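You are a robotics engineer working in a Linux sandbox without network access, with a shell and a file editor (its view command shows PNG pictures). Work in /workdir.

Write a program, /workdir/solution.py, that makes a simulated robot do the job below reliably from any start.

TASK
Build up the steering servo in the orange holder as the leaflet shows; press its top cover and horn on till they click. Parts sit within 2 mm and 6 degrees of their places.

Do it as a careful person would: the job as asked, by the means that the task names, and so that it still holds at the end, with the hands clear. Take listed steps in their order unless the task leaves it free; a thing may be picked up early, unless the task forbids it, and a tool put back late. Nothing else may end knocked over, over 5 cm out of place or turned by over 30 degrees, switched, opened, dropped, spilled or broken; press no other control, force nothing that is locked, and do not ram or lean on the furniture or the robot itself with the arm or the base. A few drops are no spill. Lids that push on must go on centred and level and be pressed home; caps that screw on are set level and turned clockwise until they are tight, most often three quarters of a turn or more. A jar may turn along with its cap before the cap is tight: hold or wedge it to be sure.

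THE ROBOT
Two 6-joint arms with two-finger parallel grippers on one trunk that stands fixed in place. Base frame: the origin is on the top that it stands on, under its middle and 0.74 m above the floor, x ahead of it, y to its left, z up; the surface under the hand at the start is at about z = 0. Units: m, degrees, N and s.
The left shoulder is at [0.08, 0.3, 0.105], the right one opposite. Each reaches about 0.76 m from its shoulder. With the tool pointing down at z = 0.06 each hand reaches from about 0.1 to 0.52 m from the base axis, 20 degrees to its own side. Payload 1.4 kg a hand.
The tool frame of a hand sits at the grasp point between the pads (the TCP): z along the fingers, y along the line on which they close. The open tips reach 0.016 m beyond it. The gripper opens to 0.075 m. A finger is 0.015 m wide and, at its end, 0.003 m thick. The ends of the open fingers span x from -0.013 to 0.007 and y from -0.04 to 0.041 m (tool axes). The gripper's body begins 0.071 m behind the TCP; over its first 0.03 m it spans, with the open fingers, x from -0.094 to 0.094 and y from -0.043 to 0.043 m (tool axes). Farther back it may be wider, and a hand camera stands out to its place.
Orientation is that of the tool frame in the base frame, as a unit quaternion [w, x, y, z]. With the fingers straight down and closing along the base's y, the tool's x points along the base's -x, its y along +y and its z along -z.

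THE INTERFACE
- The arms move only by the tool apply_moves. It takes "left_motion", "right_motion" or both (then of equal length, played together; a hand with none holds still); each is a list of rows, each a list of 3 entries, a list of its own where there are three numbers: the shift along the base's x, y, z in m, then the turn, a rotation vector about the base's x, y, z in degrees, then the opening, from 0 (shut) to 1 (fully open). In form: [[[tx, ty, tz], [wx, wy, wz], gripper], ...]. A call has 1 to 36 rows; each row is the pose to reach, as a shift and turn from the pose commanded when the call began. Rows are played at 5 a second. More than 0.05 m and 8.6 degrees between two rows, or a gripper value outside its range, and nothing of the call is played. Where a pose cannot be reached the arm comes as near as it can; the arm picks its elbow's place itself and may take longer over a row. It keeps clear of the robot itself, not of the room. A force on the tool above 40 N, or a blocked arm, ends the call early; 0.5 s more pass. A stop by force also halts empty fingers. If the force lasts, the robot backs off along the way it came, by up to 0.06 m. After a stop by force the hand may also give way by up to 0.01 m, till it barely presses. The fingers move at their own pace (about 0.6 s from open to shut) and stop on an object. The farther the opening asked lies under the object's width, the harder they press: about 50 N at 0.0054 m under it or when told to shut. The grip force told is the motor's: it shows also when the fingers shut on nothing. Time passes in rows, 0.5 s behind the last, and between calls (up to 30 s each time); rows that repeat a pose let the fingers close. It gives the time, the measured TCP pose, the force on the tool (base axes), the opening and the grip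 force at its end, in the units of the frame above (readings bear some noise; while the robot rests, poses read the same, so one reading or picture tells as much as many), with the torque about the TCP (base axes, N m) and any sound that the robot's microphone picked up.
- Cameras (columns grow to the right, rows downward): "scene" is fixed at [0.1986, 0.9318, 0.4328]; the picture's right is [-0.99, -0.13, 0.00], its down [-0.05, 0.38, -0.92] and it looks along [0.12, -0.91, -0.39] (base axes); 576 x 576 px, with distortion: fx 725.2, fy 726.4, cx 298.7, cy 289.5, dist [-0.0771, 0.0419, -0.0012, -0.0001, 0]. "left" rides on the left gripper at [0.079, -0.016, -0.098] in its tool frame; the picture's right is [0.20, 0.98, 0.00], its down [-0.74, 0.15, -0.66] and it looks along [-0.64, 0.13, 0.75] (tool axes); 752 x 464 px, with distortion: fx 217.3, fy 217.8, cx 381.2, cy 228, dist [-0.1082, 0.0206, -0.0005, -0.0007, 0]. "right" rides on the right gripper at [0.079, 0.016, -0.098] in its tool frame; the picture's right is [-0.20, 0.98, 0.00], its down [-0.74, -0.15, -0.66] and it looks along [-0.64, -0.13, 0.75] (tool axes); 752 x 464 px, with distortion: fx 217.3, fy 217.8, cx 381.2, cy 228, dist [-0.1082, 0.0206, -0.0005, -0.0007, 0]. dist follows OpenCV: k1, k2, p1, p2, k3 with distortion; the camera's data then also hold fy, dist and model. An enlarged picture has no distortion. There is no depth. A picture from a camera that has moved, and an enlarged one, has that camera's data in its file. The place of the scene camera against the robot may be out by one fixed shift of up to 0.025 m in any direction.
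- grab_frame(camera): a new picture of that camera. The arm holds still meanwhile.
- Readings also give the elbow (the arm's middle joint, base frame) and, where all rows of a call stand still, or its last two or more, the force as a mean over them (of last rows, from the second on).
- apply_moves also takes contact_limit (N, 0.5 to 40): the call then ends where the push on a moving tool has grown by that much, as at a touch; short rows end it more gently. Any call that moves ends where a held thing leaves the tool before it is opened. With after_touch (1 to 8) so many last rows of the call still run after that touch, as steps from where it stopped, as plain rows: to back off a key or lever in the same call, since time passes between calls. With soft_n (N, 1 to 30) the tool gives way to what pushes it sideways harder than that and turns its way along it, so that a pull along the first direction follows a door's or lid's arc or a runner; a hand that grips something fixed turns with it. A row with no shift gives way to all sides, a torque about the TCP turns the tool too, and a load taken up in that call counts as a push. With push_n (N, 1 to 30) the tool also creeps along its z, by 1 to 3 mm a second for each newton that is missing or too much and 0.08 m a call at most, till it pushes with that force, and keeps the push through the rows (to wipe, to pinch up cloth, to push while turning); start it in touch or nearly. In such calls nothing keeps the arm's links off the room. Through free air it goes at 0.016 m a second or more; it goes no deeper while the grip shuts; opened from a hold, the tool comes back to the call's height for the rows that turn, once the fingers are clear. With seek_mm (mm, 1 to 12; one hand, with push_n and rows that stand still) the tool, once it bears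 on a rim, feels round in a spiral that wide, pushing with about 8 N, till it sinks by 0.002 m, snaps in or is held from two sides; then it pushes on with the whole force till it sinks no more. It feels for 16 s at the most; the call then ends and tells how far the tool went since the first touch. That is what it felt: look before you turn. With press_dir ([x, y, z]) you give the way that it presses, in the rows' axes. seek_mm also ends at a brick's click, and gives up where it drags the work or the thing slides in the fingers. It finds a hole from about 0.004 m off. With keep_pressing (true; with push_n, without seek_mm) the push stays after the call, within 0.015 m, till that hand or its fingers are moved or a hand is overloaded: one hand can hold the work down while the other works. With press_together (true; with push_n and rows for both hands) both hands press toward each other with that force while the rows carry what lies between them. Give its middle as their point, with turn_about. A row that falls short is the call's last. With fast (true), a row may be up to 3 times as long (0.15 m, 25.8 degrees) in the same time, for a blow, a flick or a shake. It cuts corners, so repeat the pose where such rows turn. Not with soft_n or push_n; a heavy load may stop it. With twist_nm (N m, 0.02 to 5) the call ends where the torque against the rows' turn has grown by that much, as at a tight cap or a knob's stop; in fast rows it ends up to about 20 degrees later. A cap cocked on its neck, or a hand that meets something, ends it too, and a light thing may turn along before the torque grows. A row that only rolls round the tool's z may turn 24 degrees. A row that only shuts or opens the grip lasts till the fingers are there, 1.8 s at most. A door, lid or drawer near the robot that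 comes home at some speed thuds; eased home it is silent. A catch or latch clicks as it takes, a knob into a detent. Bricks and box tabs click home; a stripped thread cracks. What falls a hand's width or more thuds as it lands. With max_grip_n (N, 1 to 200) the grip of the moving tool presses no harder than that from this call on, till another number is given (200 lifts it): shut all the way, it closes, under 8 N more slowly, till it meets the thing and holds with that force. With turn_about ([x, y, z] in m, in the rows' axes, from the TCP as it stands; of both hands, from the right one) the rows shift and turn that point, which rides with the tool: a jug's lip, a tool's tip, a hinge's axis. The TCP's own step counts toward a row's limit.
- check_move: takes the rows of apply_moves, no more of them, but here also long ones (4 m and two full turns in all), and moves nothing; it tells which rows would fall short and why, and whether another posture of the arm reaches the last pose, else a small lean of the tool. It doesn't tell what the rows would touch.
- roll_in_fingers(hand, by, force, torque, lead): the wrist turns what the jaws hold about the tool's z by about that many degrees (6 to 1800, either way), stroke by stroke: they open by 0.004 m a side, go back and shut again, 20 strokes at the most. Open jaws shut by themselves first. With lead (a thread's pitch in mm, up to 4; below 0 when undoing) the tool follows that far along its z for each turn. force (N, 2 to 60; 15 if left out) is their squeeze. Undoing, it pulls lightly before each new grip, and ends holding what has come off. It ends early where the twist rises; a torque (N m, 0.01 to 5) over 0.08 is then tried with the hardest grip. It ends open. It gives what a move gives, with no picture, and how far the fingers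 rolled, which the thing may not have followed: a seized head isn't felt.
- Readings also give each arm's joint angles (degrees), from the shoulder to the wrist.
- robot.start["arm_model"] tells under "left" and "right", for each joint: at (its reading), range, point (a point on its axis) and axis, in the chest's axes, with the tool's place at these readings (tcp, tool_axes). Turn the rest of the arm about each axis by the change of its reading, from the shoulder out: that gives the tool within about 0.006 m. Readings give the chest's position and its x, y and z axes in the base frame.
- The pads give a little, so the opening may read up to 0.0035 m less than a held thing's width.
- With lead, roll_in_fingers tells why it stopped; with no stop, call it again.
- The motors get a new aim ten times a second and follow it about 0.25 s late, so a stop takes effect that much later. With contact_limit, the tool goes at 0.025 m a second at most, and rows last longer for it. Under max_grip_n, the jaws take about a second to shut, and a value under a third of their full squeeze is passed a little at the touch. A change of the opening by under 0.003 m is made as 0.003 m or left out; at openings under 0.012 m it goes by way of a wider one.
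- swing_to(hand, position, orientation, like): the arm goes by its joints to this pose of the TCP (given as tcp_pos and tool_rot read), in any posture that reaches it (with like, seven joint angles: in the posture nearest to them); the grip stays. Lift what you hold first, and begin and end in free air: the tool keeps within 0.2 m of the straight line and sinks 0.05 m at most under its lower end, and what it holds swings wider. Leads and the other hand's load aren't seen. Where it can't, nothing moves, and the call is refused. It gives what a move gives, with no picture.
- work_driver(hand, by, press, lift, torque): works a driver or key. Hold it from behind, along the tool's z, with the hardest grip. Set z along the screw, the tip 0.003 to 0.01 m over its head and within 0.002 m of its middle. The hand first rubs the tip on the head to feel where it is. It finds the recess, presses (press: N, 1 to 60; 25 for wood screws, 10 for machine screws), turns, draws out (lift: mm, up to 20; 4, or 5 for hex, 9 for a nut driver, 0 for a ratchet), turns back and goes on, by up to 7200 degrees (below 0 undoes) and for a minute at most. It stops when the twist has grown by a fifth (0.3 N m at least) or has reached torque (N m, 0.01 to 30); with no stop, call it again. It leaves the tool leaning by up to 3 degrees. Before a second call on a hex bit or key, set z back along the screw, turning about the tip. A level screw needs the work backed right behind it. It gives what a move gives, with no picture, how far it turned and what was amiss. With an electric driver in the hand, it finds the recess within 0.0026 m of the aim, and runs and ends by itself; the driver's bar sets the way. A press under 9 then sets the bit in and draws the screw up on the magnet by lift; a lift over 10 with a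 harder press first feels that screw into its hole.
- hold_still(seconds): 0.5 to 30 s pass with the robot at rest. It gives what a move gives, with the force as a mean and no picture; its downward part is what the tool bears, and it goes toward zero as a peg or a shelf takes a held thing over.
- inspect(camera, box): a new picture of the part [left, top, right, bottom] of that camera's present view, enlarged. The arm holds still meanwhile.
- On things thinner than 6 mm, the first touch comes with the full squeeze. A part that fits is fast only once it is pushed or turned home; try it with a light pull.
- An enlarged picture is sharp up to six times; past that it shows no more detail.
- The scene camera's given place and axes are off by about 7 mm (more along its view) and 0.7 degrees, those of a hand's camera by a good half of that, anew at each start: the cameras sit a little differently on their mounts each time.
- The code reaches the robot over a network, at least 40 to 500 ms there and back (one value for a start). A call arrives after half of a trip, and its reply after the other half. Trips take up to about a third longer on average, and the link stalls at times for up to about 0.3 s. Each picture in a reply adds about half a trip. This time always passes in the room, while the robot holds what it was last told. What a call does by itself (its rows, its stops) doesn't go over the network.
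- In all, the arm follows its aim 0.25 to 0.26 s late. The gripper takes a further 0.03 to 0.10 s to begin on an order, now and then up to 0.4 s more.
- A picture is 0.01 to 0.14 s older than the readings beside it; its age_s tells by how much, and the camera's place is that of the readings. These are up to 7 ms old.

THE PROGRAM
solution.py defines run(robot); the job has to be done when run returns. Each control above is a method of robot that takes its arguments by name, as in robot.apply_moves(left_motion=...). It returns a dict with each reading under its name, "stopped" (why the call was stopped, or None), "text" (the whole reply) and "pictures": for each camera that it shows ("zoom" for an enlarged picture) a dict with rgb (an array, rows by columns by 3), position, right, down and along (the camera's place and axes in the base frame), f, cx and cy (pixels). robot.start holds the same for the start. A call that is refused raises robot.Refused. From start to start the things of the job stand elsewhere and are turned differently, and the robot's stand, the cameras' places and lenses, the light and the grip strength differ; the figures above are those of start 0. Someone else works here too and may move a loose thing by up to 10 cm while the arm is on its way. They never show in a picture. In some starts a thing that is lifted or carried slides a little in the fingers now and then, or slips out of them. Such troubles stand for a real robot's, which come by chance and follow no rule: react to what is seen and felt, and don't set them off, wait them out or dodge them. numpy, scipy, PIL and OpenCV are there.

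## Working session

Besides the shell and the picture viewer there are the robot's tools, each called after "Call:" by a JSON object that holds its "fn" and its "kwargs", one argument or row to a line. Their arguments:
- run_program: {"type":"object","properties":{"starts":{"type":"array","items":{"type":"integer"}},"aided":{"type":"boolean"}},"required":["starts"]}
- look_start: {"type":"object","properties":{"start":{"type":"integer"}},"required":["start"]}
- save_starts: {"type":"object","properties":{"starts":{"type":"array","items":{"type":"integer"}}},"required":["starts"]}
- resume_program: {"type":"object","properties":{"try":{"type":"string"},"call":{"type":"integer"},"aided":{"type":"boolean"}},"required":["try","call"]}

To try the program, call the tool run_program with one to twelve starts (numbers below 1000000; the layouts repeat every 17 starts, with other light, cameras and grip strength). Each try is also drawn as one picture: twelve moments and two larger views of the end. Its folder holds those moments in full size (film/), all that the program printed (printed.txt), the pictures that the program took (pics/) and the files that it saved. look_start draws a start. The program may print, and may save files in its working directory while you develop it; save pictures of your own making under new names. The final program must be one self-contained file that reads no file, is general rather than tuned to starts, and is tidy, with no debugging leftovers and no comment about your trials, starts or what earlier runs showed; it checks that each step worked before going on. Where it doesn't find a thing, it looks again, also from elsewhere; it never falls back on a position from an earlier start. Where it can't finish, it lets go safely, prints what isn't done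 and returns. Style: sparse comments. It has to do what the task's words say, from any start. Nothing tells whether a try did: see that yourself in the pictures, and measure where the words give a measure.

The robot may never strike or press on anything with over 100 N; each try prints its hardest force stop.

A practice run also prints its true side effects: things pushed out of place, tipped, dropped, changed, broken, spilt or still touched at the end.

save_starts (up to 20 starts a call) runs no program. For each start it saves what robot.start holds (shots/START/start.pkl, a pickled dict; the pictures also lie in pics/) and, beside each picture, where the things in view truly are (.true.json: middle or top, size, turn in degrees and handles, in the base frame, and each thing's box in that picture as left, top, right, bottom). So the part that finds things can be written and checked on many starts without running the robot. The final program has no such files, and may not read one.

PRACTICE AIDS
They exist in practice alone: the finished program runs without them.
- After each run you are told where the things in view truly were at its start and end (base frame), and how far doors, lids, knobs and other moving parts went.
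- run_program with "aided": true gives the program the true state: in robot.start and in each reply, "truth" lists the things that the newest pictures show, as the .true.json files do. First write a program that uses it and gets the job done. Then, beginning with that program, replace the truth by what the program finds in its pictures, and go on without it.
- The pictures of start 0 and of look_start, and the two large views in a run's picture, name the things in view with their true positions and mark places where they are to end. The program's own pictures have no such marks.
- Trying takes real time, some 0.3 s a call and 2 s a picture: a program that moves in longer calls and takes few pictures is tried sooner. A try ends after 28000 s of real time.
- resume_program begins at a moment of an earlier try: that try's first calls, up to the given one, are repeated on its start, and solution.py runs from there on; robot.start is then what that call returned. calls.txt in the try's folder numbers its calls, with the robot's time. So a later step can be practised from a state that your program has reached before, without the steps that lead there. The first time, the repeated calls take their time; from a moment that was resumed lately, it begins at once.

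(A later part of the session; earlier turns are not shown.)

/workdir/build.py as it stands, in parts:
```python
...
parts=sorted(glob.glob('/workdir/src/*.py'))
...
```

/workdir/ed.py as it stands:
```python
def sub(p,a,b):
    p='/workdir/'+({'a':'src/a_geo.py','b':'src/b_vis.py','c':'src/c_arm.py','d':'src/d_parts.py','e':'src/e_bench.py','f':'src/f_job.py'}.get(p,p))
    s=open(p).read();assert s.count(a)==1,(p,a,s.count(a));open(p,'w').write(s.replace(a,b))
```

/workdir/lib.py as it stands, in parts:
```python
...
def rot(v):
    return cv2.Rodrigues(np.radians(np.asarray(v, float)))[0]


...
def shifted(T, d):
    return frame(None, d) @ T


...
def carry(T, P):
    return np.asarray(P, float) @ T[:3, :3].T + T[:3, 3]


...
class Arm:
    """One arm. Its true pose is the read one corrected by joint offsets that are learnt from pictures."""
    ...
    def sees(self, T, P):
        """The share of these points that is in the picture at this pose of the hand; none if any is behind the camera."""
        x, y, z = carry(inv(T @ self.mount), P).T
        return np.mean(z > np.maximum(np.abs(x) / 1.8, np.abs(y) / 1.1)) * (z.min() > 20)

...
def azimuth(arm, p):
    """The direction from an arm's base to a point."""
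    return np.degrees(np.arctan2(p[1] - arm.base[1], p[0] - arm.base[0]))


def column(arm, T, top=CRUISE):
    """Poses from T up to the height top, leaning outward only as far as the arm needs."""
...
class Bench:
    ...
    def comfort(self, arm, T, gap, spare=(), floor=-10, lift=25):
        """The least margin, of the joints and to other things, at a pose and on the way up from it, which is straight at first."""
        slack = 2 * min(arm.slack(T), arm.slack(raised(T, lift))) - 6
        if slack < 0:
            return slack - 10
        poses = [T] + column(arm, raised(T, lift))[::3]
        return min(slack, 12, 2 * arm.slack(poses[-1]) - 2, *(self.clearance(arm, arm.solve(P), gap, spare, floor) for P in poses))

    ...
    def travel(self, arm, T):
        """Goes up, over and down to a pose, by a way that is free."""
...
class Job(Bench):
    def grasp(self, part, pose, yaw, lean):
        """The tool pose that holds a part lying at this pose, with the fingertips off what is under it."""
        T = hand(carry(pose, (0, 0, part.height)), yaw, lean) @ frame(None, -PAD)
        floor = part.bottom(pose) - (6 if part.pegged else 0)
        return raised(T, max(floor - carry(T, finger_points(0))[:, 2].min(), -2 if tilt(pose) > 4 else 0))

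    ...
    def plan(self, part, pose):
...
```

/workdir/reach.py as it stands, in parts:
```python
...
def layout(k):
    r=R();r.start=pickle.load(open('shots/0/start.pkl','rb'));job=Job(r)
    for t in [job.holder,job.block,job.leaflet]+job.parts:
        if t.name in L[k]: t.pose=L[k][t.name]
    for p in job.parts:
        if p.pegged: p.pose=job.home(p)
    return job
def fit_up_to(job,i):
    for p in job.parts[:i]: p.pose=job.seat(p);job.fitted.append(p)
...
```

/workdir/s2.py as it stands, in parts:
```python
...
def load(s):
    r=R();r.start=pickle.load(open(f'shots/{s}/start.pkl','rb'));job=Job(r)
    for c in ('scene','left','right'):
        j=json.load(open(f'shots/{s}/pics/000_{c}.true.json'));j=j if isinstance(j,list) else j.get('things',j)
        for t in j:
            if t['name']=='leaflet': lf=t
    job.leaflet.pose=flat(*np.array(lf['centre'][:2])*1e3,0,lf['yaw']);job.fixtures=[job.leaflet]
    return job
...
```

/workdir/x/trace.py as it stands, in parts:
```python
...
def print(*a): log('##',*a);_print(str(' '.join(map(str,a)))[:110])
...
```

View /workdir/runs/048_start111/film.png

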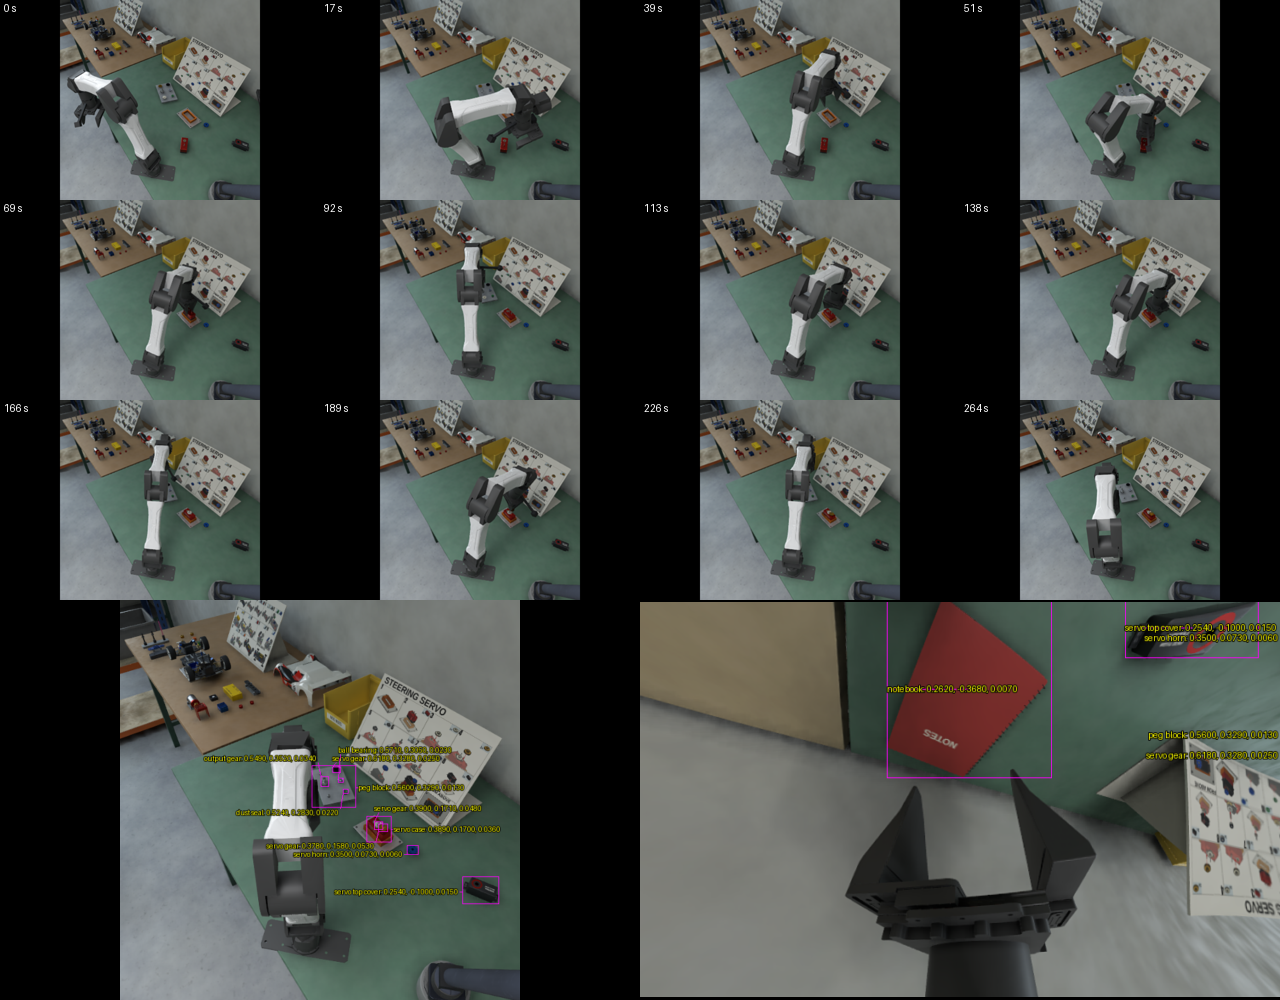

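```bash
cd /workdir && ls runs/048_start111/pics | grep -E "^(17[5-9]|18[0-9])" | grep png | tr '\n' ' '; python3 -c "
from PIL import Image
import json
W=Image.new('RGB',(1504,928))
for i,n in enumerate(['235_left','237_left','238_zoom','240_left']):
    W.paste(Image.open(f'runs/048_start111/pics/{n}.png').convert('RGB').resize((752,464)),((i%2)*752,(i//2)*464))
    print(n,json.load(open(f'runs/048_start111/pics/{n}.json')))
W.save('pics/f111.png')"; sed -n 1,100p src/d_parts.py
```

```text
177_zoom.png 178_zoom.png 182_left.png 184_left.png 185_zoom.png 187_left.png 189_left.png 235_left {'position': [0.4929, 0.3066, 0.17], 'right': [-0.2112, 0.9673, -0.1404], 'down': [0.225, 0.1879, 0.9561], 'along': [0.9511, 0.1704, -0.2574], 'f': 217.3, 'cx': 381.2, 'cy': 228.0, 'fy': 217.8, 'dist': [-0.1082, 0.0206, -0.0005, -0.0007, 0], 'model': 'radial', 'age_s': 0.08}
237_left {'position': [0.4515, 0.3079, 0.187], 'right': [-0.2391, 0.965, -0.1076], 'down': [0.4076, 0.2004, 0.8909], 'along': [0.8813, 0.1692, -0.4412], 'f': 217.3, 'cx': 381.2, 'cy': 228.0, 'fy': 217.8, 'dist': [-0.1082, 0.0206, -0.0005, -0.0007, 0], 'model': 'radial', 'age_s': 0.09}
238_zoom {'position': [0.4516, 0.3078, 0.1867], 'right': [-0.2392, 0.965, -0.1073], 'down': [0.4084, 0.2003, 0.8906], 'along': [0.8809, 0.1693, -0.442], 'f': 439.0, 'cx': 387.1, 'cy': 531.5, 'age_s': 0.095}
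240_left {'position': [0.4946, 0.3104, 0.1645], 'right': [-0.2114, 0.9671, -0.1416], 'down': [0.2255, 0.1891, 0.9557], 'along': [0.9511, 0.17, -0.258], 'f': 217.3, 'cx': 381.2, 'cy': 228.0, 'fy': 217.8, 'dist': [-0.1082, 0.0206, -0.0005, -0.0007, 0], 'model': 'radial', 'age_s': 0.067}
# ---------------------------------------------------------------- the things on the bench

DARK, LIGHT, RED, NOT_RED, NOT_MAT = (-1, 0, 0), (1, 0, 0), (0, 1.5, -1.5), (0, -2, 0), (0.3, 3, -1.5)
FLOOR, RIM, DECK = 6.0, 24.0, 38.0
MIDDLE_PIN, OUTPUT_PIN = -1.0, 16.0
PEG_SEAT, LENGTH = 20.0, 66.0


class Thing:
    """model: its outlines; solids: convex bounds; paint: points and their colours; marks: colour, place and size of a patch."""

    def __init__(self, name, model, solids, paint=(), marks=(), period=360):
        self.name, self.model, self.solids, self.paint, self.marks, self.period = name, model, solids, paint, marks, period
        self.points = np.concatenate(solids)
        self.size = np.ptp(self.points, axis=0).max()
        self.planes = [np.unique(ConvexHull(P).equations.round(3), axis=0) for P in solids]
        self.turns = np.arange(0, period, min(9, period / 4)) if period else (0,)
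        self.pose, self.last, self.pegged = None, None, False

    @property
    def tumbled(self):
        return self.pose is not None and tilt(self.pose) > 4

    def lose(self, where):
        self.pose, self.last, self.pegged = None, where[:3, 3] * [1, 1, 0], False

    def distance(self, P, floor=-10):
        """The least distance from these points to what stands out over the height floor."""
        local = carry(inv(self.pose), P)
        tall = [E for E, S in zip(self.planes, self.solids) if S[:, 2].max() + self.pose[2, 3] > floor + 3]
        return min([(local @ E[:, :3].T + E[:, 3]).max(1).min() for E in tall] + [1e3])


class Part(Thing):
    """A piece of the servo.

    across, height, force: how it is gripped; seat: its x and z on the case; mouth: the z at which it meets its guide;
    rough: its outlines from any side; rests: the tilts at which it lies still; give: how far a light grip squashes it.
    """

    def __init__(self, *looks, across, height, force, seat, mouth, rough, rests,
                 peg=None, leeway=0, period=360, clicks=False, give=0):
        super().__init__(*looks, period=period)
        self.across, self.height, self.force, self.seat, self.mouth = across, height, force, seat, mouth
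        self.rough, self.rests, self.peg, self.leeway, self.clicks, self.give = rough, rests, peg, leeway, clicks, give
        self.boxy, self.pegged, self.held, self.tried = period == 360, peg is not None, None, []
        self.middle = (self.points.min(0) + self.points.max(0)) / 2
        self.detail, self.stroke, self.width = 1.6 if self.boxy else 3, mouth - seat[1], across

    def widths(self, pose):
        """The widths by which it can be taken. A box on its side or its back is taken by its ends."""
        if self.boxy and (abs(pose[2, 1]) > abs(pose[2, 0]) + 0.35 or tilt(pose) > 135):
            return [LENGTH]
        return [self.across, LENGTH] if self.boxy and tilt(pose) < 4 else [self.across]

    def bottom(self, pose):
        return carry(pose, self.points)[:, 2].min()

    def gripped(self, gap):
        """Its outlines between fingers with this gap; a soft part is squashed and bulges."""
        squash = [1.01, min((gap + 1.1) / self.width, 1), 1] if self.give else 1
        return [p.but(P=carry(inv(self.held), carry(self.held, p.P) * squash)) for p in self.model]

    def yaw(self, pose, width):
        """The yaw of a hand that closes squarely on this width; None if any will do."""
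        x, y, _ = pose[:3, 0 if width == LENGTH else 1] if self.boxy else np.cross(pose[:3, 2], (0, 0, 1))
        return np.degrees(np.arctan2(-x, y)) if np.hypot(x, y) > (0.2 if self.boxy else 0.8) else None

    def attitudes(self):
        """Ways in which it may lie, each with whether it would rest so on a flat top."""
        if self.boxy:
            tips = [(t, 0, 0) for t in range(0, 360, 30)] + [(0, -25, 0), (0, 25, 0)]
        else:
            tips = [(t, 0, 0) for t in (0, 20, 45, 70, 90, 110, 140, 160, 180) if self.period or t <= 90]
        return [(rot([0, 0, a]) @ rot(v), v[0] in self.rests and not v[1])
                for v in tips for a in range(0, 360, 15 if self.boxy else 20 if v[0] % 180 else 360)]


def make_holder():
    body = box(38.7, 21.6, FLOOR, RIM)
    screws = [Piece(np.r_[ring(3.26, FLOOR, x, y), ring(2, FLOOR + 1.5, x, y)], DARK, 'screws')
              for x in (-55.5, 55.5) for y in (-33.2, 33.2)]
    model = [Piece(rect(38.7, 21.6, RIM), LIGHT, 'rim', either=True, face=1, weight=0.5),
             Piece(body, (0, 1.5, 1.5), 'frame'), *screws, Piece(box(62.44, 40.09, FLOOR - 1.4, FLOOR, 0.8, 0.7, 0.7), NOT_MAT, 'plate')]
    paint = [(np.r_[grid(range(-36, 37, 12), (-19, 19), [21]), grid((-36, 36), (-7, 7), [21])], 'orange'),
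             (np.r_[grid((-57, 57), (-24, 0, 24), [FLOOR]), grid((-45, 45), (-35, 35), [FLOOR])], 'grey')]
    return Thing('holder', model, [body, box(62.5, 40, 0, FLOOR)], paint, [('orange', (0, 0, 18), 60)], 180)


def make_block():
    slab = box(80, 50, 2.4, 12, 1.5, 1, 1)
    pegs = grid((-52, 0, 52), (-26, 26), [12])
    model = [Piece(drum(12.6, z, 47 if (x, y) == (0, -26) else 30, x, y)) for x, y, z in pegs] + [Piece(slab, NOT_MAT, 'slab')]
    paint = [(np.r_[grid(range(-75, 76, 25), (-45, 45), [12]), grid((-75, -26, 26, 75), (-20, 0, 20), [12])], 'other'),
             (grid((-75, -26, 26, 75), (-44, 0, 44), [12]), 'grey'),
             (np.r_[grid(range(-80, 81, 40), (-62, 62), [6]), grid((-92, 92), (-40, 0, 40), [6])], 'mat')]
    marks = [('brass', (-52, -26, 24), 23), ('green', (52, 26, 23), 13)]
    return Thing('peg block', model, [slab] + [drum(6, z, 22.5, x, y)[::6] for x, y, z in pegs], paint, marks)
```

View /workdir/pics/f111.png

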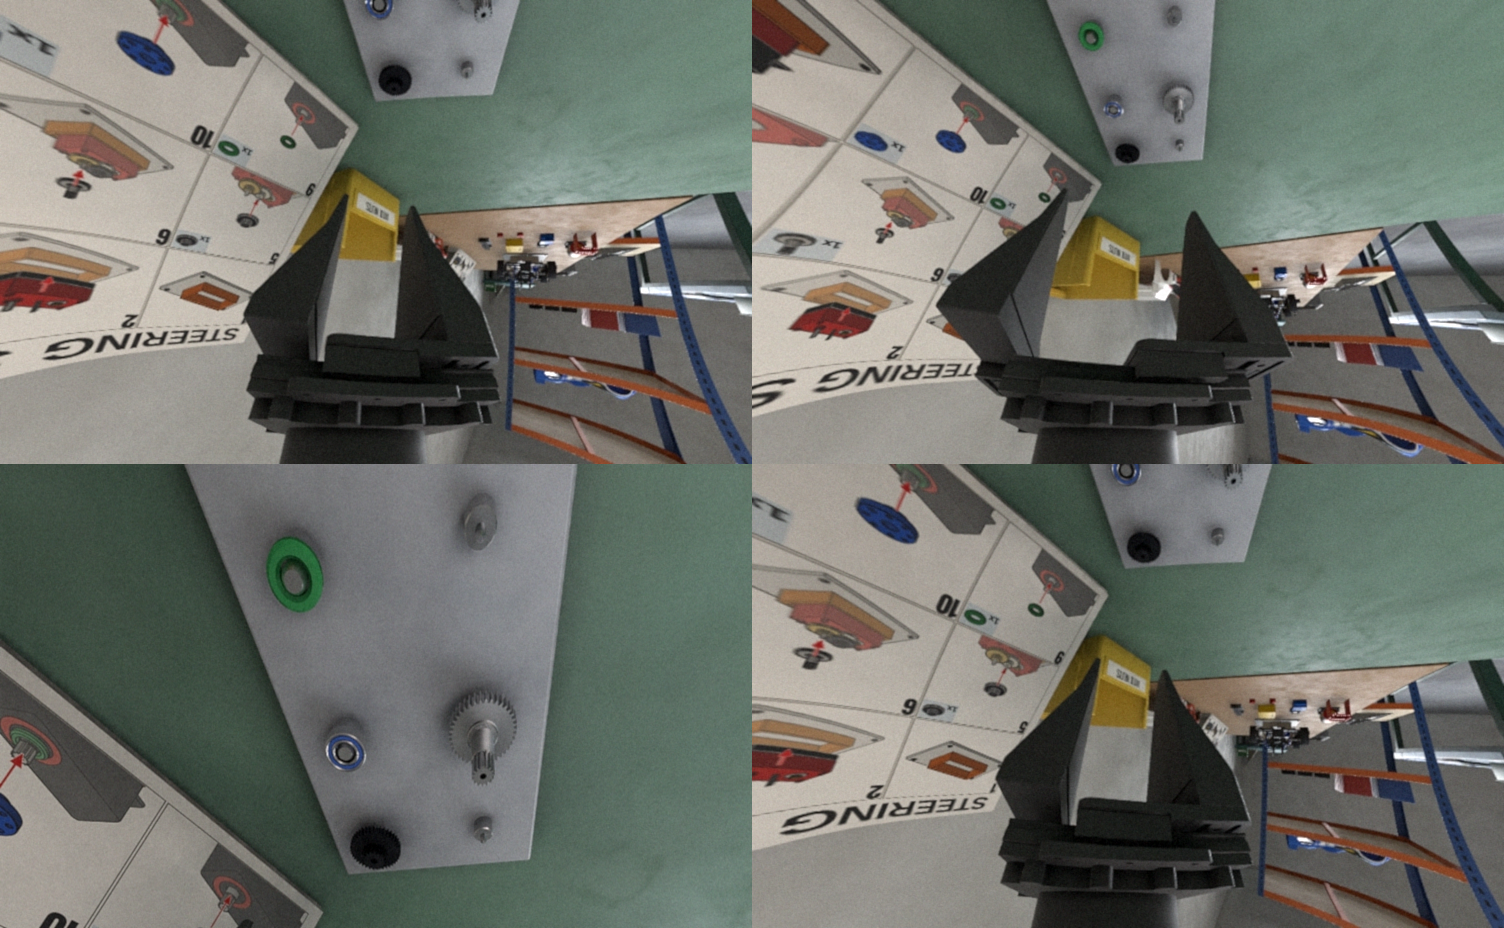

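```bash
cd /workdir && cat rg.py; cat t2.py | head -30; cat build.py; cat x/safe.py; cat x/trace.py
```

```text
from reach import *
for k in sorted(L):
    out=[]
    for i in (0,6,8):
        job=layout(k);fit_up_to(job,i);part=job.parts[i]
        g=job.plan(part,part.pose);s=f'{part.name[:4]} {g.rating:.0f}/{g.arm.side[0]}{g.lean}'
        if g.rating<0:
            t=time.time();arm=g.arm;part.width=g.width;part.held=inv(job.grasp(part,part.pose,g.yaw,g.lean))@part.pose;arm.load=part
            for n,pose in enumerate(itertools.islice(job.free_spots(arm),40)):
                h=job.plan(part,level(pose,0))
                if h.rating>25: break
            s+=f' -> spot {n} {pose[:2,3]} {h.rating:.0f}/{h.arm.side[0]}{h.lean} {time.time()-t:.0f}s'
        out.append(s)
    print(k,' | '.join(out),flush=True)
from st import *
import sys
class R:
    Refused=Exception
def load(run,n):
    r=R();r.start=pickle.load(open(f'shots/{run.split("start")[1]}/start.pkl','rb'))
    job=Job(r);st=states(f'runs/{run}/states.pkl')[n]
    by={t.name:t for t in [job.holder,job.block,job.leaflet]+job.parts}
    for a,d,l in zip(job.arms,st['arms'],st['loads']): a.__dict__.update(d);a.load=by.get(l)
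    for k,d in st['things'].items(): by[k].__dict__.update(d)
    job.fitted=[by[k] for k in st['fitted']]
    return job
def why(job,arm,T,gap,spare,floor):
    q=arm.solve(T);(elbow, wrist, _)= arm.links(q);P=carry(T,np.r_[finger_points(gap), BODY]);F=np.linspace(elbow[:3, 3], wrist[:3, 3], 6)
    return 'slack %.0f'%arm.slack(T),{t.name:round(t.distance(P,floor),1) for t in job.things if t not in spare and t.distance(P,floor)<20},round(job.leaflet.distance(F)-45)
import sys,glob
parts=sorted(glob.glob('/workdir/src/*.py'))
src=''.join(open(p).read() for p in parts)
open('/workdir/lib.py','w').write(src)
if len(sys.argv)>1:
    for a in sys.argv[1:]:
        if a!='final': src+='\n\n'+(open(a).read() if a.endswith('.py') else a)+'\n'
    open('/workdir/solution.py','w').write(src.rstrip('\n')+'\n')
_run=run
def run(robot):
    import traceback
    try: _run(robot)
    except Exception as e: log(traceback.format_exc());_print('CRASH',repr(e)[:100])
import pickle,time,copy,os,sys
from PIL import Image
np.set_printoptions(precision=2,suppress=True,linewidth=170)
_print=print
LOGF=open('log.txt','w')
def log(*a): _print(*a,file=LOGF,flush=True)
def print(*a): log('##',*a);_print(str(' '.join(map(str,a)))[:110])
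def xyz(T): return f'({T[0,3]:.1f},{T[1,3]:.1f},{T[2,3]:.1f} yaw {heading(T):.1f} tilt {tilt(T):.1f})'
NPIC=[0];LAST=[None]
_match=match
DEPTH=[0]
def match(shot,T,model,*a,**k):
    DEPTH[0]+=1;f=_match(shot,T,model,*a,**k);DEPTH[0]-=1
    if DEPTH[0]: return f
    if LAST[0] is None or LAST[0].shot is not shot: NPIC[0]+=1
    elif LAST[0].count*LAST[0].quality>f.count*f.quality: return f
    LAST[0]=f
    ok,jpg=cv2.imencode('.jpg',shot.rgb,[cv2.IMWRITE_JPEG_QUALITY,97]);d=dict(shot.__dict__);d.pop('ch');d['rgb']=None
    pickle.dump(dict(shot=d,png=jpg,T=T,a=a,k=k,fit=f.T,model=[p.__dict__ for p in model]),open('f%03d.pkl'%NPIC[0],'wb'))
    return f
def shares(f): return f'f{NPIC[0]:03d} q={f.quality:.2f} n={f.count} ['+' '.join(f'{k}:{v:.2f}' for k,v in sorted(f.share.items()))+']'
def hook(cls,name,after,before=None):
    old=getattr(cls,name,None)
    if old is None: return
    def new(self,*a,**k):
        if before: before(self,*a,**k)
        try: r=old(self,*a,**k)
        except Trouble as e:
            log('  !',name,e,shares(LAST[0]) if LAST[0] else '');raise
        after(self,r,*a,**k);return r
    setattr(cls,name,new)
def nothing(*a,**k): pass
hook(Bench,'measure',lambda s,r,arm,t,*a,**k:log(f'  {arm.side[0]} {t.name} {"ok" if r else "NO"}',xyz(arm.camera@LAST[0].T),shares(LAST[0])))
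hook(Job,'plan',lambda s,r,part,pose,*a,**k:log('== plan',part.name,xyz(pose),round(r[0],1),r[1].side,np.array(r[2:],float),'call',s.arms[0].robot.n))
hook(Job,'gauge',lambda s,r,arm,seat:log('    at',rot([0,0,-heading(arm.pose@frame(DOWN))])@r,'tilt %.1f'%tilt(arm.pose@arm.load.held),'lag %.1f'%arm.lag,'f %.1f'%arm.force[2]))
hook(Job,'lower',lambda s,r,arm,*a:log('    lowered',r),lambda s,arm,*a:log('    lower, call',arm.robot.n))
hook(Bench,'comb',lambda s,r,arm,part,*a:log('    comb',r,xyz(part.pose) if r else ''),lambda s,arm,part,*a:log('    combing',part.last,'call',arm.robot.n))
hook(Job,'check_load',lambda s,r,arm,*a,**k:log('    load',arm.load.held[:3,3],'change',twist(inv(arm.was)@arm.load.held),shares(r),'gap %.1f'%arm.gap),lambda s,arm,*a,**k:setattr(arm,'was',arm.load.held))
hook(Job,'check_seat',lambda s,r,arm,part,*a:log('    set',part.name))
hook(Job,'take',lambda s,r,part,*a:log('    took',part.held[:3,3],'gap %.1f'%r.gap,'call',r.robot.n))
hook(Job,'press',lambda s,r,arm:log('    pressed',r,arm.force,'lag %.1f'%arm.lag))
hook(Job,'set_down',lambda s,r,arm,*a:log('    set down'))
hook(Bench,'survey',lambda s,r:log('== survey',*[f'{t.name} {xyz(t.pose)}' for t in things(s) if t.pose is not None and not getattr(t,'pegged',None)]))
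hook(Bench,'track',lambda s,r,arm,part,*a:log(f'  {arm.side[0]} track {"ok" if r else "NO"}',xyz(part.pose),shares(LAST[0])))
hook(Bench,'examine',lambda s,r,part,p:log('    examined',p,'->',r.place,'q %.2f m %.0f'%(r.quality,r.merit),xyz(r.pose) if r.pose is not None else ''))
def pack(s):
    d=dict(s.__dict__);d.pop('ch');d['rgb']=cv2.imencode('.jpg',s.rgb,[cv2.IMWRITE_JPEG_QUALITY,97])[1];return d
_recognise=recognise
def recognise(part,looks,p,reach):
    f=_recognise(part,looks,p,reach)
    if reach>10 and len(looks)>1: NPIC[0]+=1;pickle.dump(dict(part=part.name,p=p,looks=[(pack(s),c) for s,c in looks]),open('r%03d.pkl'%NPIC[0],'wb'));log('      r%03d'%NPIC[0])
    if len(looks)==1 and f.quality>.5: log('      peek',p,'->',f.place,'q %.2f m %.0f tilt %.0f'%(f.quality,f.merit,tilt(f.pose)))
    return f
hook(Arm,'calibrate',lambda s,r:log('  calibrate',s.side,s.calibrated))
def called(s,r,control,**k):
    extra=[l for l in r['text'].split('\n') if not l.startswith(('time','left_','right_','chest','left joints','right joints','stops so far')) and 'f, cx and cy' not in l]
    if control=='apply_moves' and extra or r.get('heard'): log('    >> call',s.robot.n,extra,r.get(s.side+'_tcp_pos'),r.get(s.side+'_opening'))
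hook(Arm,'call',called)
class Counting:
    """Counts calls and keeps the job's state after each, for resumed tries."""
    def __init__(s,r): s.r=r;s.n=0;s.start=r.start;s.Refused=r.Refused;s.job=None;s.f=open('states.pkl','wb')
    def __getattr__(s,k):
        def call(**kw):
            if s.job is not None: pickle.dump((s.n,state(s.job)),s.f);s.f.flush()
            s.n+=1;return getattr(s.r,k)(**kw)
        return call
def things(j): return [j.holder,j.block,j.leaflet]+j.parts
def state(j):
    return dict(arms=[{k:v for k,v in a.__dict__.items() if k not in('robot','wide','load','reply')} for a in j.arms],
      loads=[a.load.name if a.load else None for a in j.arms],fitted=[p.name for p in j.fitted],
      things={t.name:{k:v for k,v in t.__dict__.items() if k in('pose','held','pegged','last','width')} for t in things(j)})
def restore(j,path,n):
    f=open(path,'rb')
    while True:
        k,st=pickle.load(f)
        if k==n: break
    by={t.name:t for t in things(j)}
    for a,d,l in zip(j.arms,st['arms'],st['loads']): a.__dict__.update(d);a.load=by.get(l)
    for k,d in st['things'].items(): by[k].__dict__.update(d)
    j.fitted=[by[k] for k in st['fitted']]
_init=Bench.__init__
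def init(self,robot):
    robot=Counting(robot);_init(self,robot);robot.job=self
Bench.__init__=init
```

```bash
cd /workdir && cat reach.py; cat > sv.py <<'EOF'
from reach import *
rng=np.random.default_rng(int(sys.argv[1]))
for k in sorted(L):
    out=[]
    for i in range(9):
        job=layout(k);fit_up_to(job,i);part=job.parts[i]
        for a in job.arms: a.error=np.r_[rng.normal(size=9)*Arm.SPREAD[:9]*0.7,np.zeros(6)]
        g=job.plan(part,part.pose);arm=g.arm;base=job.block if part.pegged else part;part.width=g.width
        T=job.grasp(part,part.pose,g.yaw,g.lean);P=carry(base.pose,base.points)
        back=-rot([0,0,azimuth(arm,T[:3,3])])[:,0]
        v=[arm.sees(column(arm,shifted(T,back*d))[-1],P) for d in (0,25,50,75)]
        out.append(f'{arm.side[0]}{g.lean:<3}'+('%.1f'%v[0] if v[0]>.5 else '['+' '.join('%.1f'%x for x in v)+']'))
    print(k,' | '.join(out),flush=True)
EOF
(python3 sv.py 1 > /tmp/a.txt & python3 sv.py 2 > /tmp/b.txt; wait; cat /tmp/a.txt /tmp/b.txt)
```

```text
from t2 import *
import time
L={}
for d in sorted(glob.glob('runs/02[3-8]_start*')+glob.glob('runs/033_start*')):
    try: l=[x for x in open(d+'/log.txt') if x.startswith('== survey')][0]
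    except Exception: continue
    L[int(d.split('start')[1])%17]={n.strip():flat(float(x),float(y),0,float(a)) for n,x,y,a in re.findall(r'([a-z ]+) \(([-\d.]+),([-\d.]+),[-\d.]+ yaw ([-\d.]+)',l[10:])}
def layout(k):
    r=R();r.start=pickle.load(open('shots/0/start.pkl','rb'));job=Job(r)
    for t in [job.holder,job.block,job.leaflet]+job.parts:
        if t.name in L[k]: t.pose=L[k][t.name]
    for p in job.parts:
        if p.pegged: p.pose=job.home(p)
    return job
def fit_up_to(job,i):
    for p in job.parts[:i]: p.pose=job.seat(p);job.fitted.append(p)
if __name__=='__main__':
    print(sorted(L));rng=np.random.default_rng(int(sys.argv[1]));tot=collections.Counter()
    for k in sorted(L):
        for i in (0,6,8):
            job=layout(k);fit_up_to(job,i);part=job.parts[i];home=part.pose
            t=time.time();g=job.plan(part,home);out=[f'{g.rating:.0f}/{g.lean} {time.time()-t:.1f}s |']
            n=0
            while n<5:
                a=rng.uniform(0,360);T=shifted(home,rot([0,0,a])@[rng.uniform(60,100),0,0])@flat(0,0,0,rng.uniform(-15,15))
                P=carry(T,part.points)
                if min(o.distance(np.r_[P,T[None,:3,3]]) for o in job.things if o is not part)<8: continue
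                n+=1;part.pose=T;g=job.plan(part,T);tier='ok' if g.rating>0 else 'regrasp' if g.rating>-150 else 'tight' if g.rating>-390 else 'OUT';tot[tier]+=1
                out.append(f'{g.rating:.0f}' if g.rating>-150 else f'{g.rating:.0f}@{T[0,3]:.0f},{T[1,3]:.0f},{heading(T):.0f}')
            print(k,part.name,*out,flush=True)
    print(tot)
0 l8  1.0 | l0  1.0 | l0  0.6 | l0  0.7 | l0  1.0 | l0  0.8 | l0  1.0 | l0  1.0 | l0  1.0
1 l0  1.0 | l0  1.0 | l0  1.0 | l0  1.0 | l0  1.0 | l0  1.0 | l0  1.0 | l0  1.0 | l0  1.0
2 r0  1.0 | r0  1.0 | r0  0.8 | r0  0.8 | r0  1.0 | r0  1.0 | r0  1.0 | r0  1.0 | r-8 1.0
3 l0  1.0 | l0  1.0 | l0  0.8 | l0  1.0 | l0  1.0 | l0  1.0 | l-8 1.0 | l0  1.0 | l0  1.0
4 l0  1.0 | l0  1.0 | l16 0.5 | l24 [0.0 0.6 0.6 0.8] | l0  0.8 | l0  1.0 | l0  1.0 | l8  1.0 | l8  1.0
5 l0  1.0 | l0  1.0 | l16 0.6 | l24 [0.5 0.6 0.8 0.8] | l0  0.9 | l16 0.6 | l16 1.0 | l16 1.0 | l0  1.0
6 l0  1.0 | l16 1.0 | l16 0.6 | l24 0.7 | l16 1.0 | l24 0.8 | l0  1.0 | l16 0.8 | l0  1.0
7 l0  1.0 | l0  1.0 | l8  0.6 | l0  1.0 | l0  0.8 | l0  1.0 | l0  1.0 | l0  1.0 | l16 1.0
8 l16 1.0 | l0  1.0 | l0  0.6 | l0  0.8 | l0  1.0 | l0  0.8 | l0  1.0 | l0  1.0 | l0  1.0
9 l8  1.0 | l0  1.0 | l24 0.5 | l32 [0.5 0.6 0.6 0.7] | l0  1.0 | l16 0.6 | l8  1.0 | l0  0.8 | l8  1.0
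10 l0  1.0 | l0  1.0 | l0  0.6 | l0  0.6 | l0  1.0 | l0  0.9 | l0  1.0 | l0  1.0 | l0  1.0
11 l0  1.0 | l0  1.0 | l0  0.8 | l0  1.0 | l0  1.0 | l0  0.9 | l0  1.0 | l0  1.0 | l40 1.0
13 l0  1.0 | l0  1.0 | l16 0.6 | l24 [0.5 0.6 0.8 0.8] | l0  0.8 | l16 0.8 | l0  1.0 | l0  1.0 | l0  1.0
14 l0  1.0 | l0  1.0 | l0  1.0 | l0  0.8 | l0  1.0 | l0  1.0 | l0  1.0 | l0  1.0 | l40 1.0
15 l8  1.0 | l0  1.0 | l0  0.6 | l0  0.6 | l0  1.0 | l0  0.8 | l0  1.0 | l0  1.0 | l0  1.0
16 l0  1.0 | l0  1.0 | l0  1.0 | l0  0.6 | l0  1.0 | l0  0.8 | l0  1.0 | l0  1.0 | r16 1.0
0 l0  1.0 | l0  1.0 | l0  0.6 | l0  0.8 | l0  1.0 | l0  0.8 | l0  1.0 | l0  1.0 | l0  1.0
1 l0  1.0 | l0  1.0 | l0  0.6 | l8  0.8 | l0  1.0 | l0  1.0 | l0  1.0 | l0  1.0 | l0  1.0
2 r0  1.0 | r0  1.0 | r0  0.6 | r0  0.6 | r0  1.0 | r0  0.8 | r8  1.0 | r0  1.0 | r-8 1.0
3 l0  1.0 | l0  1.0 | l0  0.6 | l16 0.5 | l0  1.0 | l0  1.0 | l0  1.0 | l0  1.0 | l0  1.0
4 l0  1.0 | l0  1.0 | l0  1.0 | l24 [0.5 0.6 0.6 0.7] | l0  0.8 | l16 0.8 | l0  1.0 | l0  1.0 | l8  1.0
5 l0  1.0 | l0  1.0 | l16 0.6 | l24 [0.5 0.6 0.8 0.8] | l16 0.8 | l16 0.8 | l8  1.0 | l16 0.9 | l0  1.0
6 l0  1.0 | l0  0.6 | l16 0.6 | l24 [0.5 0.8 0.8 1.0] | l0  1.0 | l24 0.8 | l0  1.0 | l24 0.8 | l8  1.0
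7 l0  1.0 | l0  1.0 | l16 0.5 | l16 0.5 | l0  0.8 | l0  1.0 | l0  1.0 | l0  1.0 | l16 1.0
8 l8  1.0 | l0  1.0 | l0  0.6 | l0  0.8 | l0  1.0 | l0  0.8 | l0  1.0 | l0  1.0 | l0  1.0
9 l0  1.0 | l0  1.0 | l24 0.5 | l32 [0.5 0.6 0.6 0.7] | l16 0.7 | l24 0.6 | l8  1.0 | l8  1.0 | l0  1.0
10 l0  1.0 | l0  1.0 | l0  0.6 | l0  1.0 | l0  1.0 | l0  1.0 | l0  1.0 | l0  1.0 | l8  1.0
11 l0  1.0 | l0  1.0 | l0  0.8 | l0  1.0 | l0  1.0 | l0  1.0 | l0  1.0 | l0  1.0 | r40 1.0
13 l8  1.0 | l0  1.0 | l16 0.6 | l24 [0.5 0.6 0.8 0.8] | l0  1.0 | l16 0.8 | l0  1.0 | l0  0.8 | l0  1.0
14 l0  1.0 | l0  1.0 | l0  1.0 | l0  0.8 | l0  1.0 | l0  1.0 | l0  1.0 | l0  1.0 | l40 1.0
15 l0  1.0 | l0  1.0 | l0  1.0 | l0  0.8 | l0  1.0 | l0  0.8 | l0  1.0 | l0  1.0 | l0  1.0
16 l0  1.0 | l0  1.0 | l0  0.6 | l0  0.8 | l0  1.0 | l0  0.8 | l0  1.0 | l0  1.0 | r0  1.0
```

```bash
cd /workdir && python3 - <<'EOF'
from ed import sub
sub('e','''    def measure(self, arm, thing, guess, reach, turns, hiding=()):
''','''    def overlook(self, arm, T, thing, share):
        """A pose at cruising height over T, drawn back till this share of a thing and its surroundings is in the picture."""
        back, points = -rot([0, 0, azimuth(arm, T[:3, 3])])[:, 0], carry(thing.pose, 1.2 * thing.points)
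        above, *behind = (column(arm, shifted(T, back * d))[-1] for d in (0, 25, 50, 75))
        free = [P for P in behind if self.comfort(arm, P, arm.grip, lift=0) > 0]
        return max([above] + free, key=lambda P: min(arm.sees(P, points), share))

    def measure(self, arm, thing, guess, reach, turns, hiding=()):
''')
sub('f','''            self.travel(arm, column(arm, self.grasp(part, part.pose, yaw, lean))[-1])
            if part.tumbled:
''','''            self.travel(arm, self.overlook(arm, self.grasp(part, part.pose, yaw, lean), base, 0.5 + 0.15 * len(earlier)))
            if part.tumbled:
''')
EOF
python3 build.py; cat > sv.py <<'EOF'
from reach import *
rng=np.random.default_rng(int(sys.argv[1]))
for k in sorted(L):
    out=[]
    for i in range(9):
        job=layout(k);fit_up_to(job,i);part=job.parts[i]
        for a in job.arms: a.error=np.r_[rng.normal(size=9)*Arm.SPREAD[:9]*0.9,np.zeros(6)]
        g=job.plan(part,part.pose);arm=g.arm;base=job.block if part.pegged else part;part.width=g.width;arm.grip=g.gap
        T=job.grasp(part,part.pose,g.yaw,g.lean);P=carry(base.pose,base.points)
        s=[]
        for share in (.5,.65,.95):
            O=job.overlook(arm,T,base,share);d=norm(O[:2,3]-T[:2,3])
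            s.append('%d:%.1f:%d'%(round(d),arm.sees(O,P),carry(inv(O@arm.mount),P)[:,2].min()) if d>1 or arm.sees(O,P)<.65 else '.')
        out.append(' '.join(s[:2]))
    print(k,' | '.join(out),flush=True)
EOF
(python3 sv.py 1 > /tmp/a.txt & python3 sv.py 2 > /tmp/b.txt; wait; cat /tmp/a.txt /tmp/b.txt)
```

```text
0 . . | . . | 0:0.6:122 25:0.7:142 | . 25:0.8:118 | . . | . . | . . | . . | . .
1 . . | . . | . . | . . | . . | . . | . . | . . | . .
2 . . | . . | . . | . . | . . | . . | . . | . . | . .
3 . . | . . | . . | . . | . . | . . | . . | . . | . .
4 . . | . . | 0:0.5:56 75:0.8:124 | 25:0.6:47 75:0.8:94 | . . | . . | . . | . . | . .
5 . . | . . | 0:0.6:77 25:0.8:107 | 0:0.5:38 50:0.8:92 | . . | 0:0.6:93 25:0.8:125 | . . | . . | . .
6 . . | . . | 0:0.6:72 50:0.8:123 | . . | . . | . . | . . | . . | . .
7 . . | . . | 0:0.6:74 50:0.7:125 | . . | . . | . . | . . | . . | . .
8 . . | . . | 0:0.6:108 25:0.8:125 | . . | . . | . . | . . | . . | . .
9 . . | . . | 25:0.6:77 75:0.8:118 | 25:0.6:52 75:0.7:99 | . . | 0:0.6:97 25:1.0:134 | . . | . . | . .
10 . . | . . | 0:0.6:100 50:1.0:152 | 0:0.6:100 50:1.0:153 | . . | . . | . . | . . | . .
11 . . | . . | . . | . . | . . | . . | . . | . . | . .
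13 . . | . . | 0:0.6:76 25:0.8:106 | 25:0.6:69 50:0.8:91 | . . | . . | . . | . . | . .
14 . . | . . | . . | . . | . . | . . | . . | . . | . .
15 . . | . . | 0:0.6:126 75:0.8:146 | 0:0.6:99 50:0.8:133 | . . | . . | . . | . . | . .
16 . . | . . | . . | . . | . . | . . | . . | . . | . .
0 . . | . . | 0:0.6:115 50:1.0:155 | . . | . . | . . | . . | . . | . .
1 . . | . . | 0:0.6:118 75:0.7:146 | 0:0.5:66 25:0.8:93 | . . | . . | . . | . . | . .
2 . . | . . | 0:0.6:105 50:1.0:158 | 0:0.6:112 25:0.7:139 | . . | . . | . . | . . | . .
3 . . | . . | 0:0.6:113 50:0.8:142 | 0:0.5:54 25:0.8:93 | . . | . . | . . | . . | . .
4 . . | . . | . . | 25:0.6:67 75:0.8:112 | . . | . 25:0.8:127 | . . | . . | . .
5 . . | . . | 0:0.6:77 25:0.8:107 | 25:0.6:61 50:0.8:92 | . . | . . | . . | . . | . .
6 . . | 0:0.6:129 0:0.6:129 | 0:0.6:78 50:0.8:123 | 0:0.5:51 25:0.8:90 | . . | . . | . . | . . | . .
7 . . | . . | 0:0.6:65 50:0.7:125 | 0:0.6:59 50:0.7:122 | . . | . . | . . | . . | . .
8 . . | . . | 0:0.6:130 25:0.7:142 | . . | . . | . . | . . | . . | . .
9 . . | . . | 0:0.5:44 75:0.9:128 | 25:0.6:52 75:0.7:99 | . 25:1.0:146 | 0:0.6:85 25:0.8:116 | . . | . . | . .
10 . . | . . | 0:0.6:100 50:1.0:152 | . . | . . | . . | . . | . . | . .
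11 . . | . . | . . | . . | . . | . . | . . | . . | . .
13 . . | . . | 0:0.6:84 25:0.8:113 | 25:0.6:69 50:0.8:91 | . . | . . | . . | . . | . .
14 . . | . . | . . | . . | . . | . . | . . | . . | . .
15 . . | . . | 0:0.6:130 75:0.8:146 | . . | . . | . . | . . | . . | . .
16 . . | . . | 0:0.6:130 50:0.9:149 | . . | . . | . . | . . | . . | . .
```

```bash
cd /workdir && python3 build.py final && cp solution.py final_v5.py && rm -rf src_v6 && cp -r src src_v6 && python3 -c "import ast;ast.parse(open('solution.py').read())" && diff final_v3.py final_v5.py
```

```text
910c910
<         self.case, self.fitted = self.parts[0], []
---
>         self.case, self.fitted, self.unmoved = self.parts[0], [], list(self.arms)
1043a1044,1050
>     def overlook(self, arm, T, thing, share):
>         """A pose at cruising height over T, drawn back till this share of a thing and its surroundings is in the picture."""
>         back, points = -rot([0, 0, azimuth(arm, T[:3, 3])])[:, 0], carry(thing.pose, 1.2 * thing.points)
>         above, *behind = (column(arm, shifted(T, back * d))[-1] for d in (0, 25, 50, 75))
>         free = [P for P in behind if self.comfort(arm, P, arm.grip, lift=0) > 0]
>         return max([above] + free, key=lambda P: min(arm.sees(P, points), share))
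> 
1201a1209,1215
>     def draw_in(self, arm):
>         """Takes a hand outward and back to its perch, as it may stand close behind the leaflet with a wall just ahead."""
>         direction, reach = arm.joints(arm.read)[0], norm(arm.pose[:2, 3] - arm.base)
>         step = [-0.7 * max(reach - 200, 0), 55 * self.outward(arm) * (abs(direction) < 30), 0]
>         arm.grip, q = FULL_GAP, arm.solve(shifted(arm.pose, rot([0, 0, direction]) @ step))
>         arm.follow([q, arm.solve(self.perch(arm, q[0]))])
> 
1203,1207c1217,1219
<         """Finds everything. The hands swing outward before they draw in, as one may stand close behind the leaflet."""
<         for arm in self.arms:
<             arm.grip, q = FULL_GAP, arm.joints(arm.read)
<             q[0] += 12 * self.outward(arm) * (abs(q[0]) < 30)
<             arm.follow([q, arm.solve(self.perch(arm, q[0]))])
---
>         """Finds the holder, the block, the leaflet and the parts that lie loose."""
>         while self.unmoved:
>             self.draw_in(self.unmoved.pop(0))
1332c1344
<             self.travel(arm, column(arm, self.grasp(part, part.pose, yaw, lean))[-1])
---
>             self.travel(arm, self.overlook(arm, self.grasp(part, part.pose, yaw, lean), base, 0.5 + 0.15 * len(earlier)))
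```

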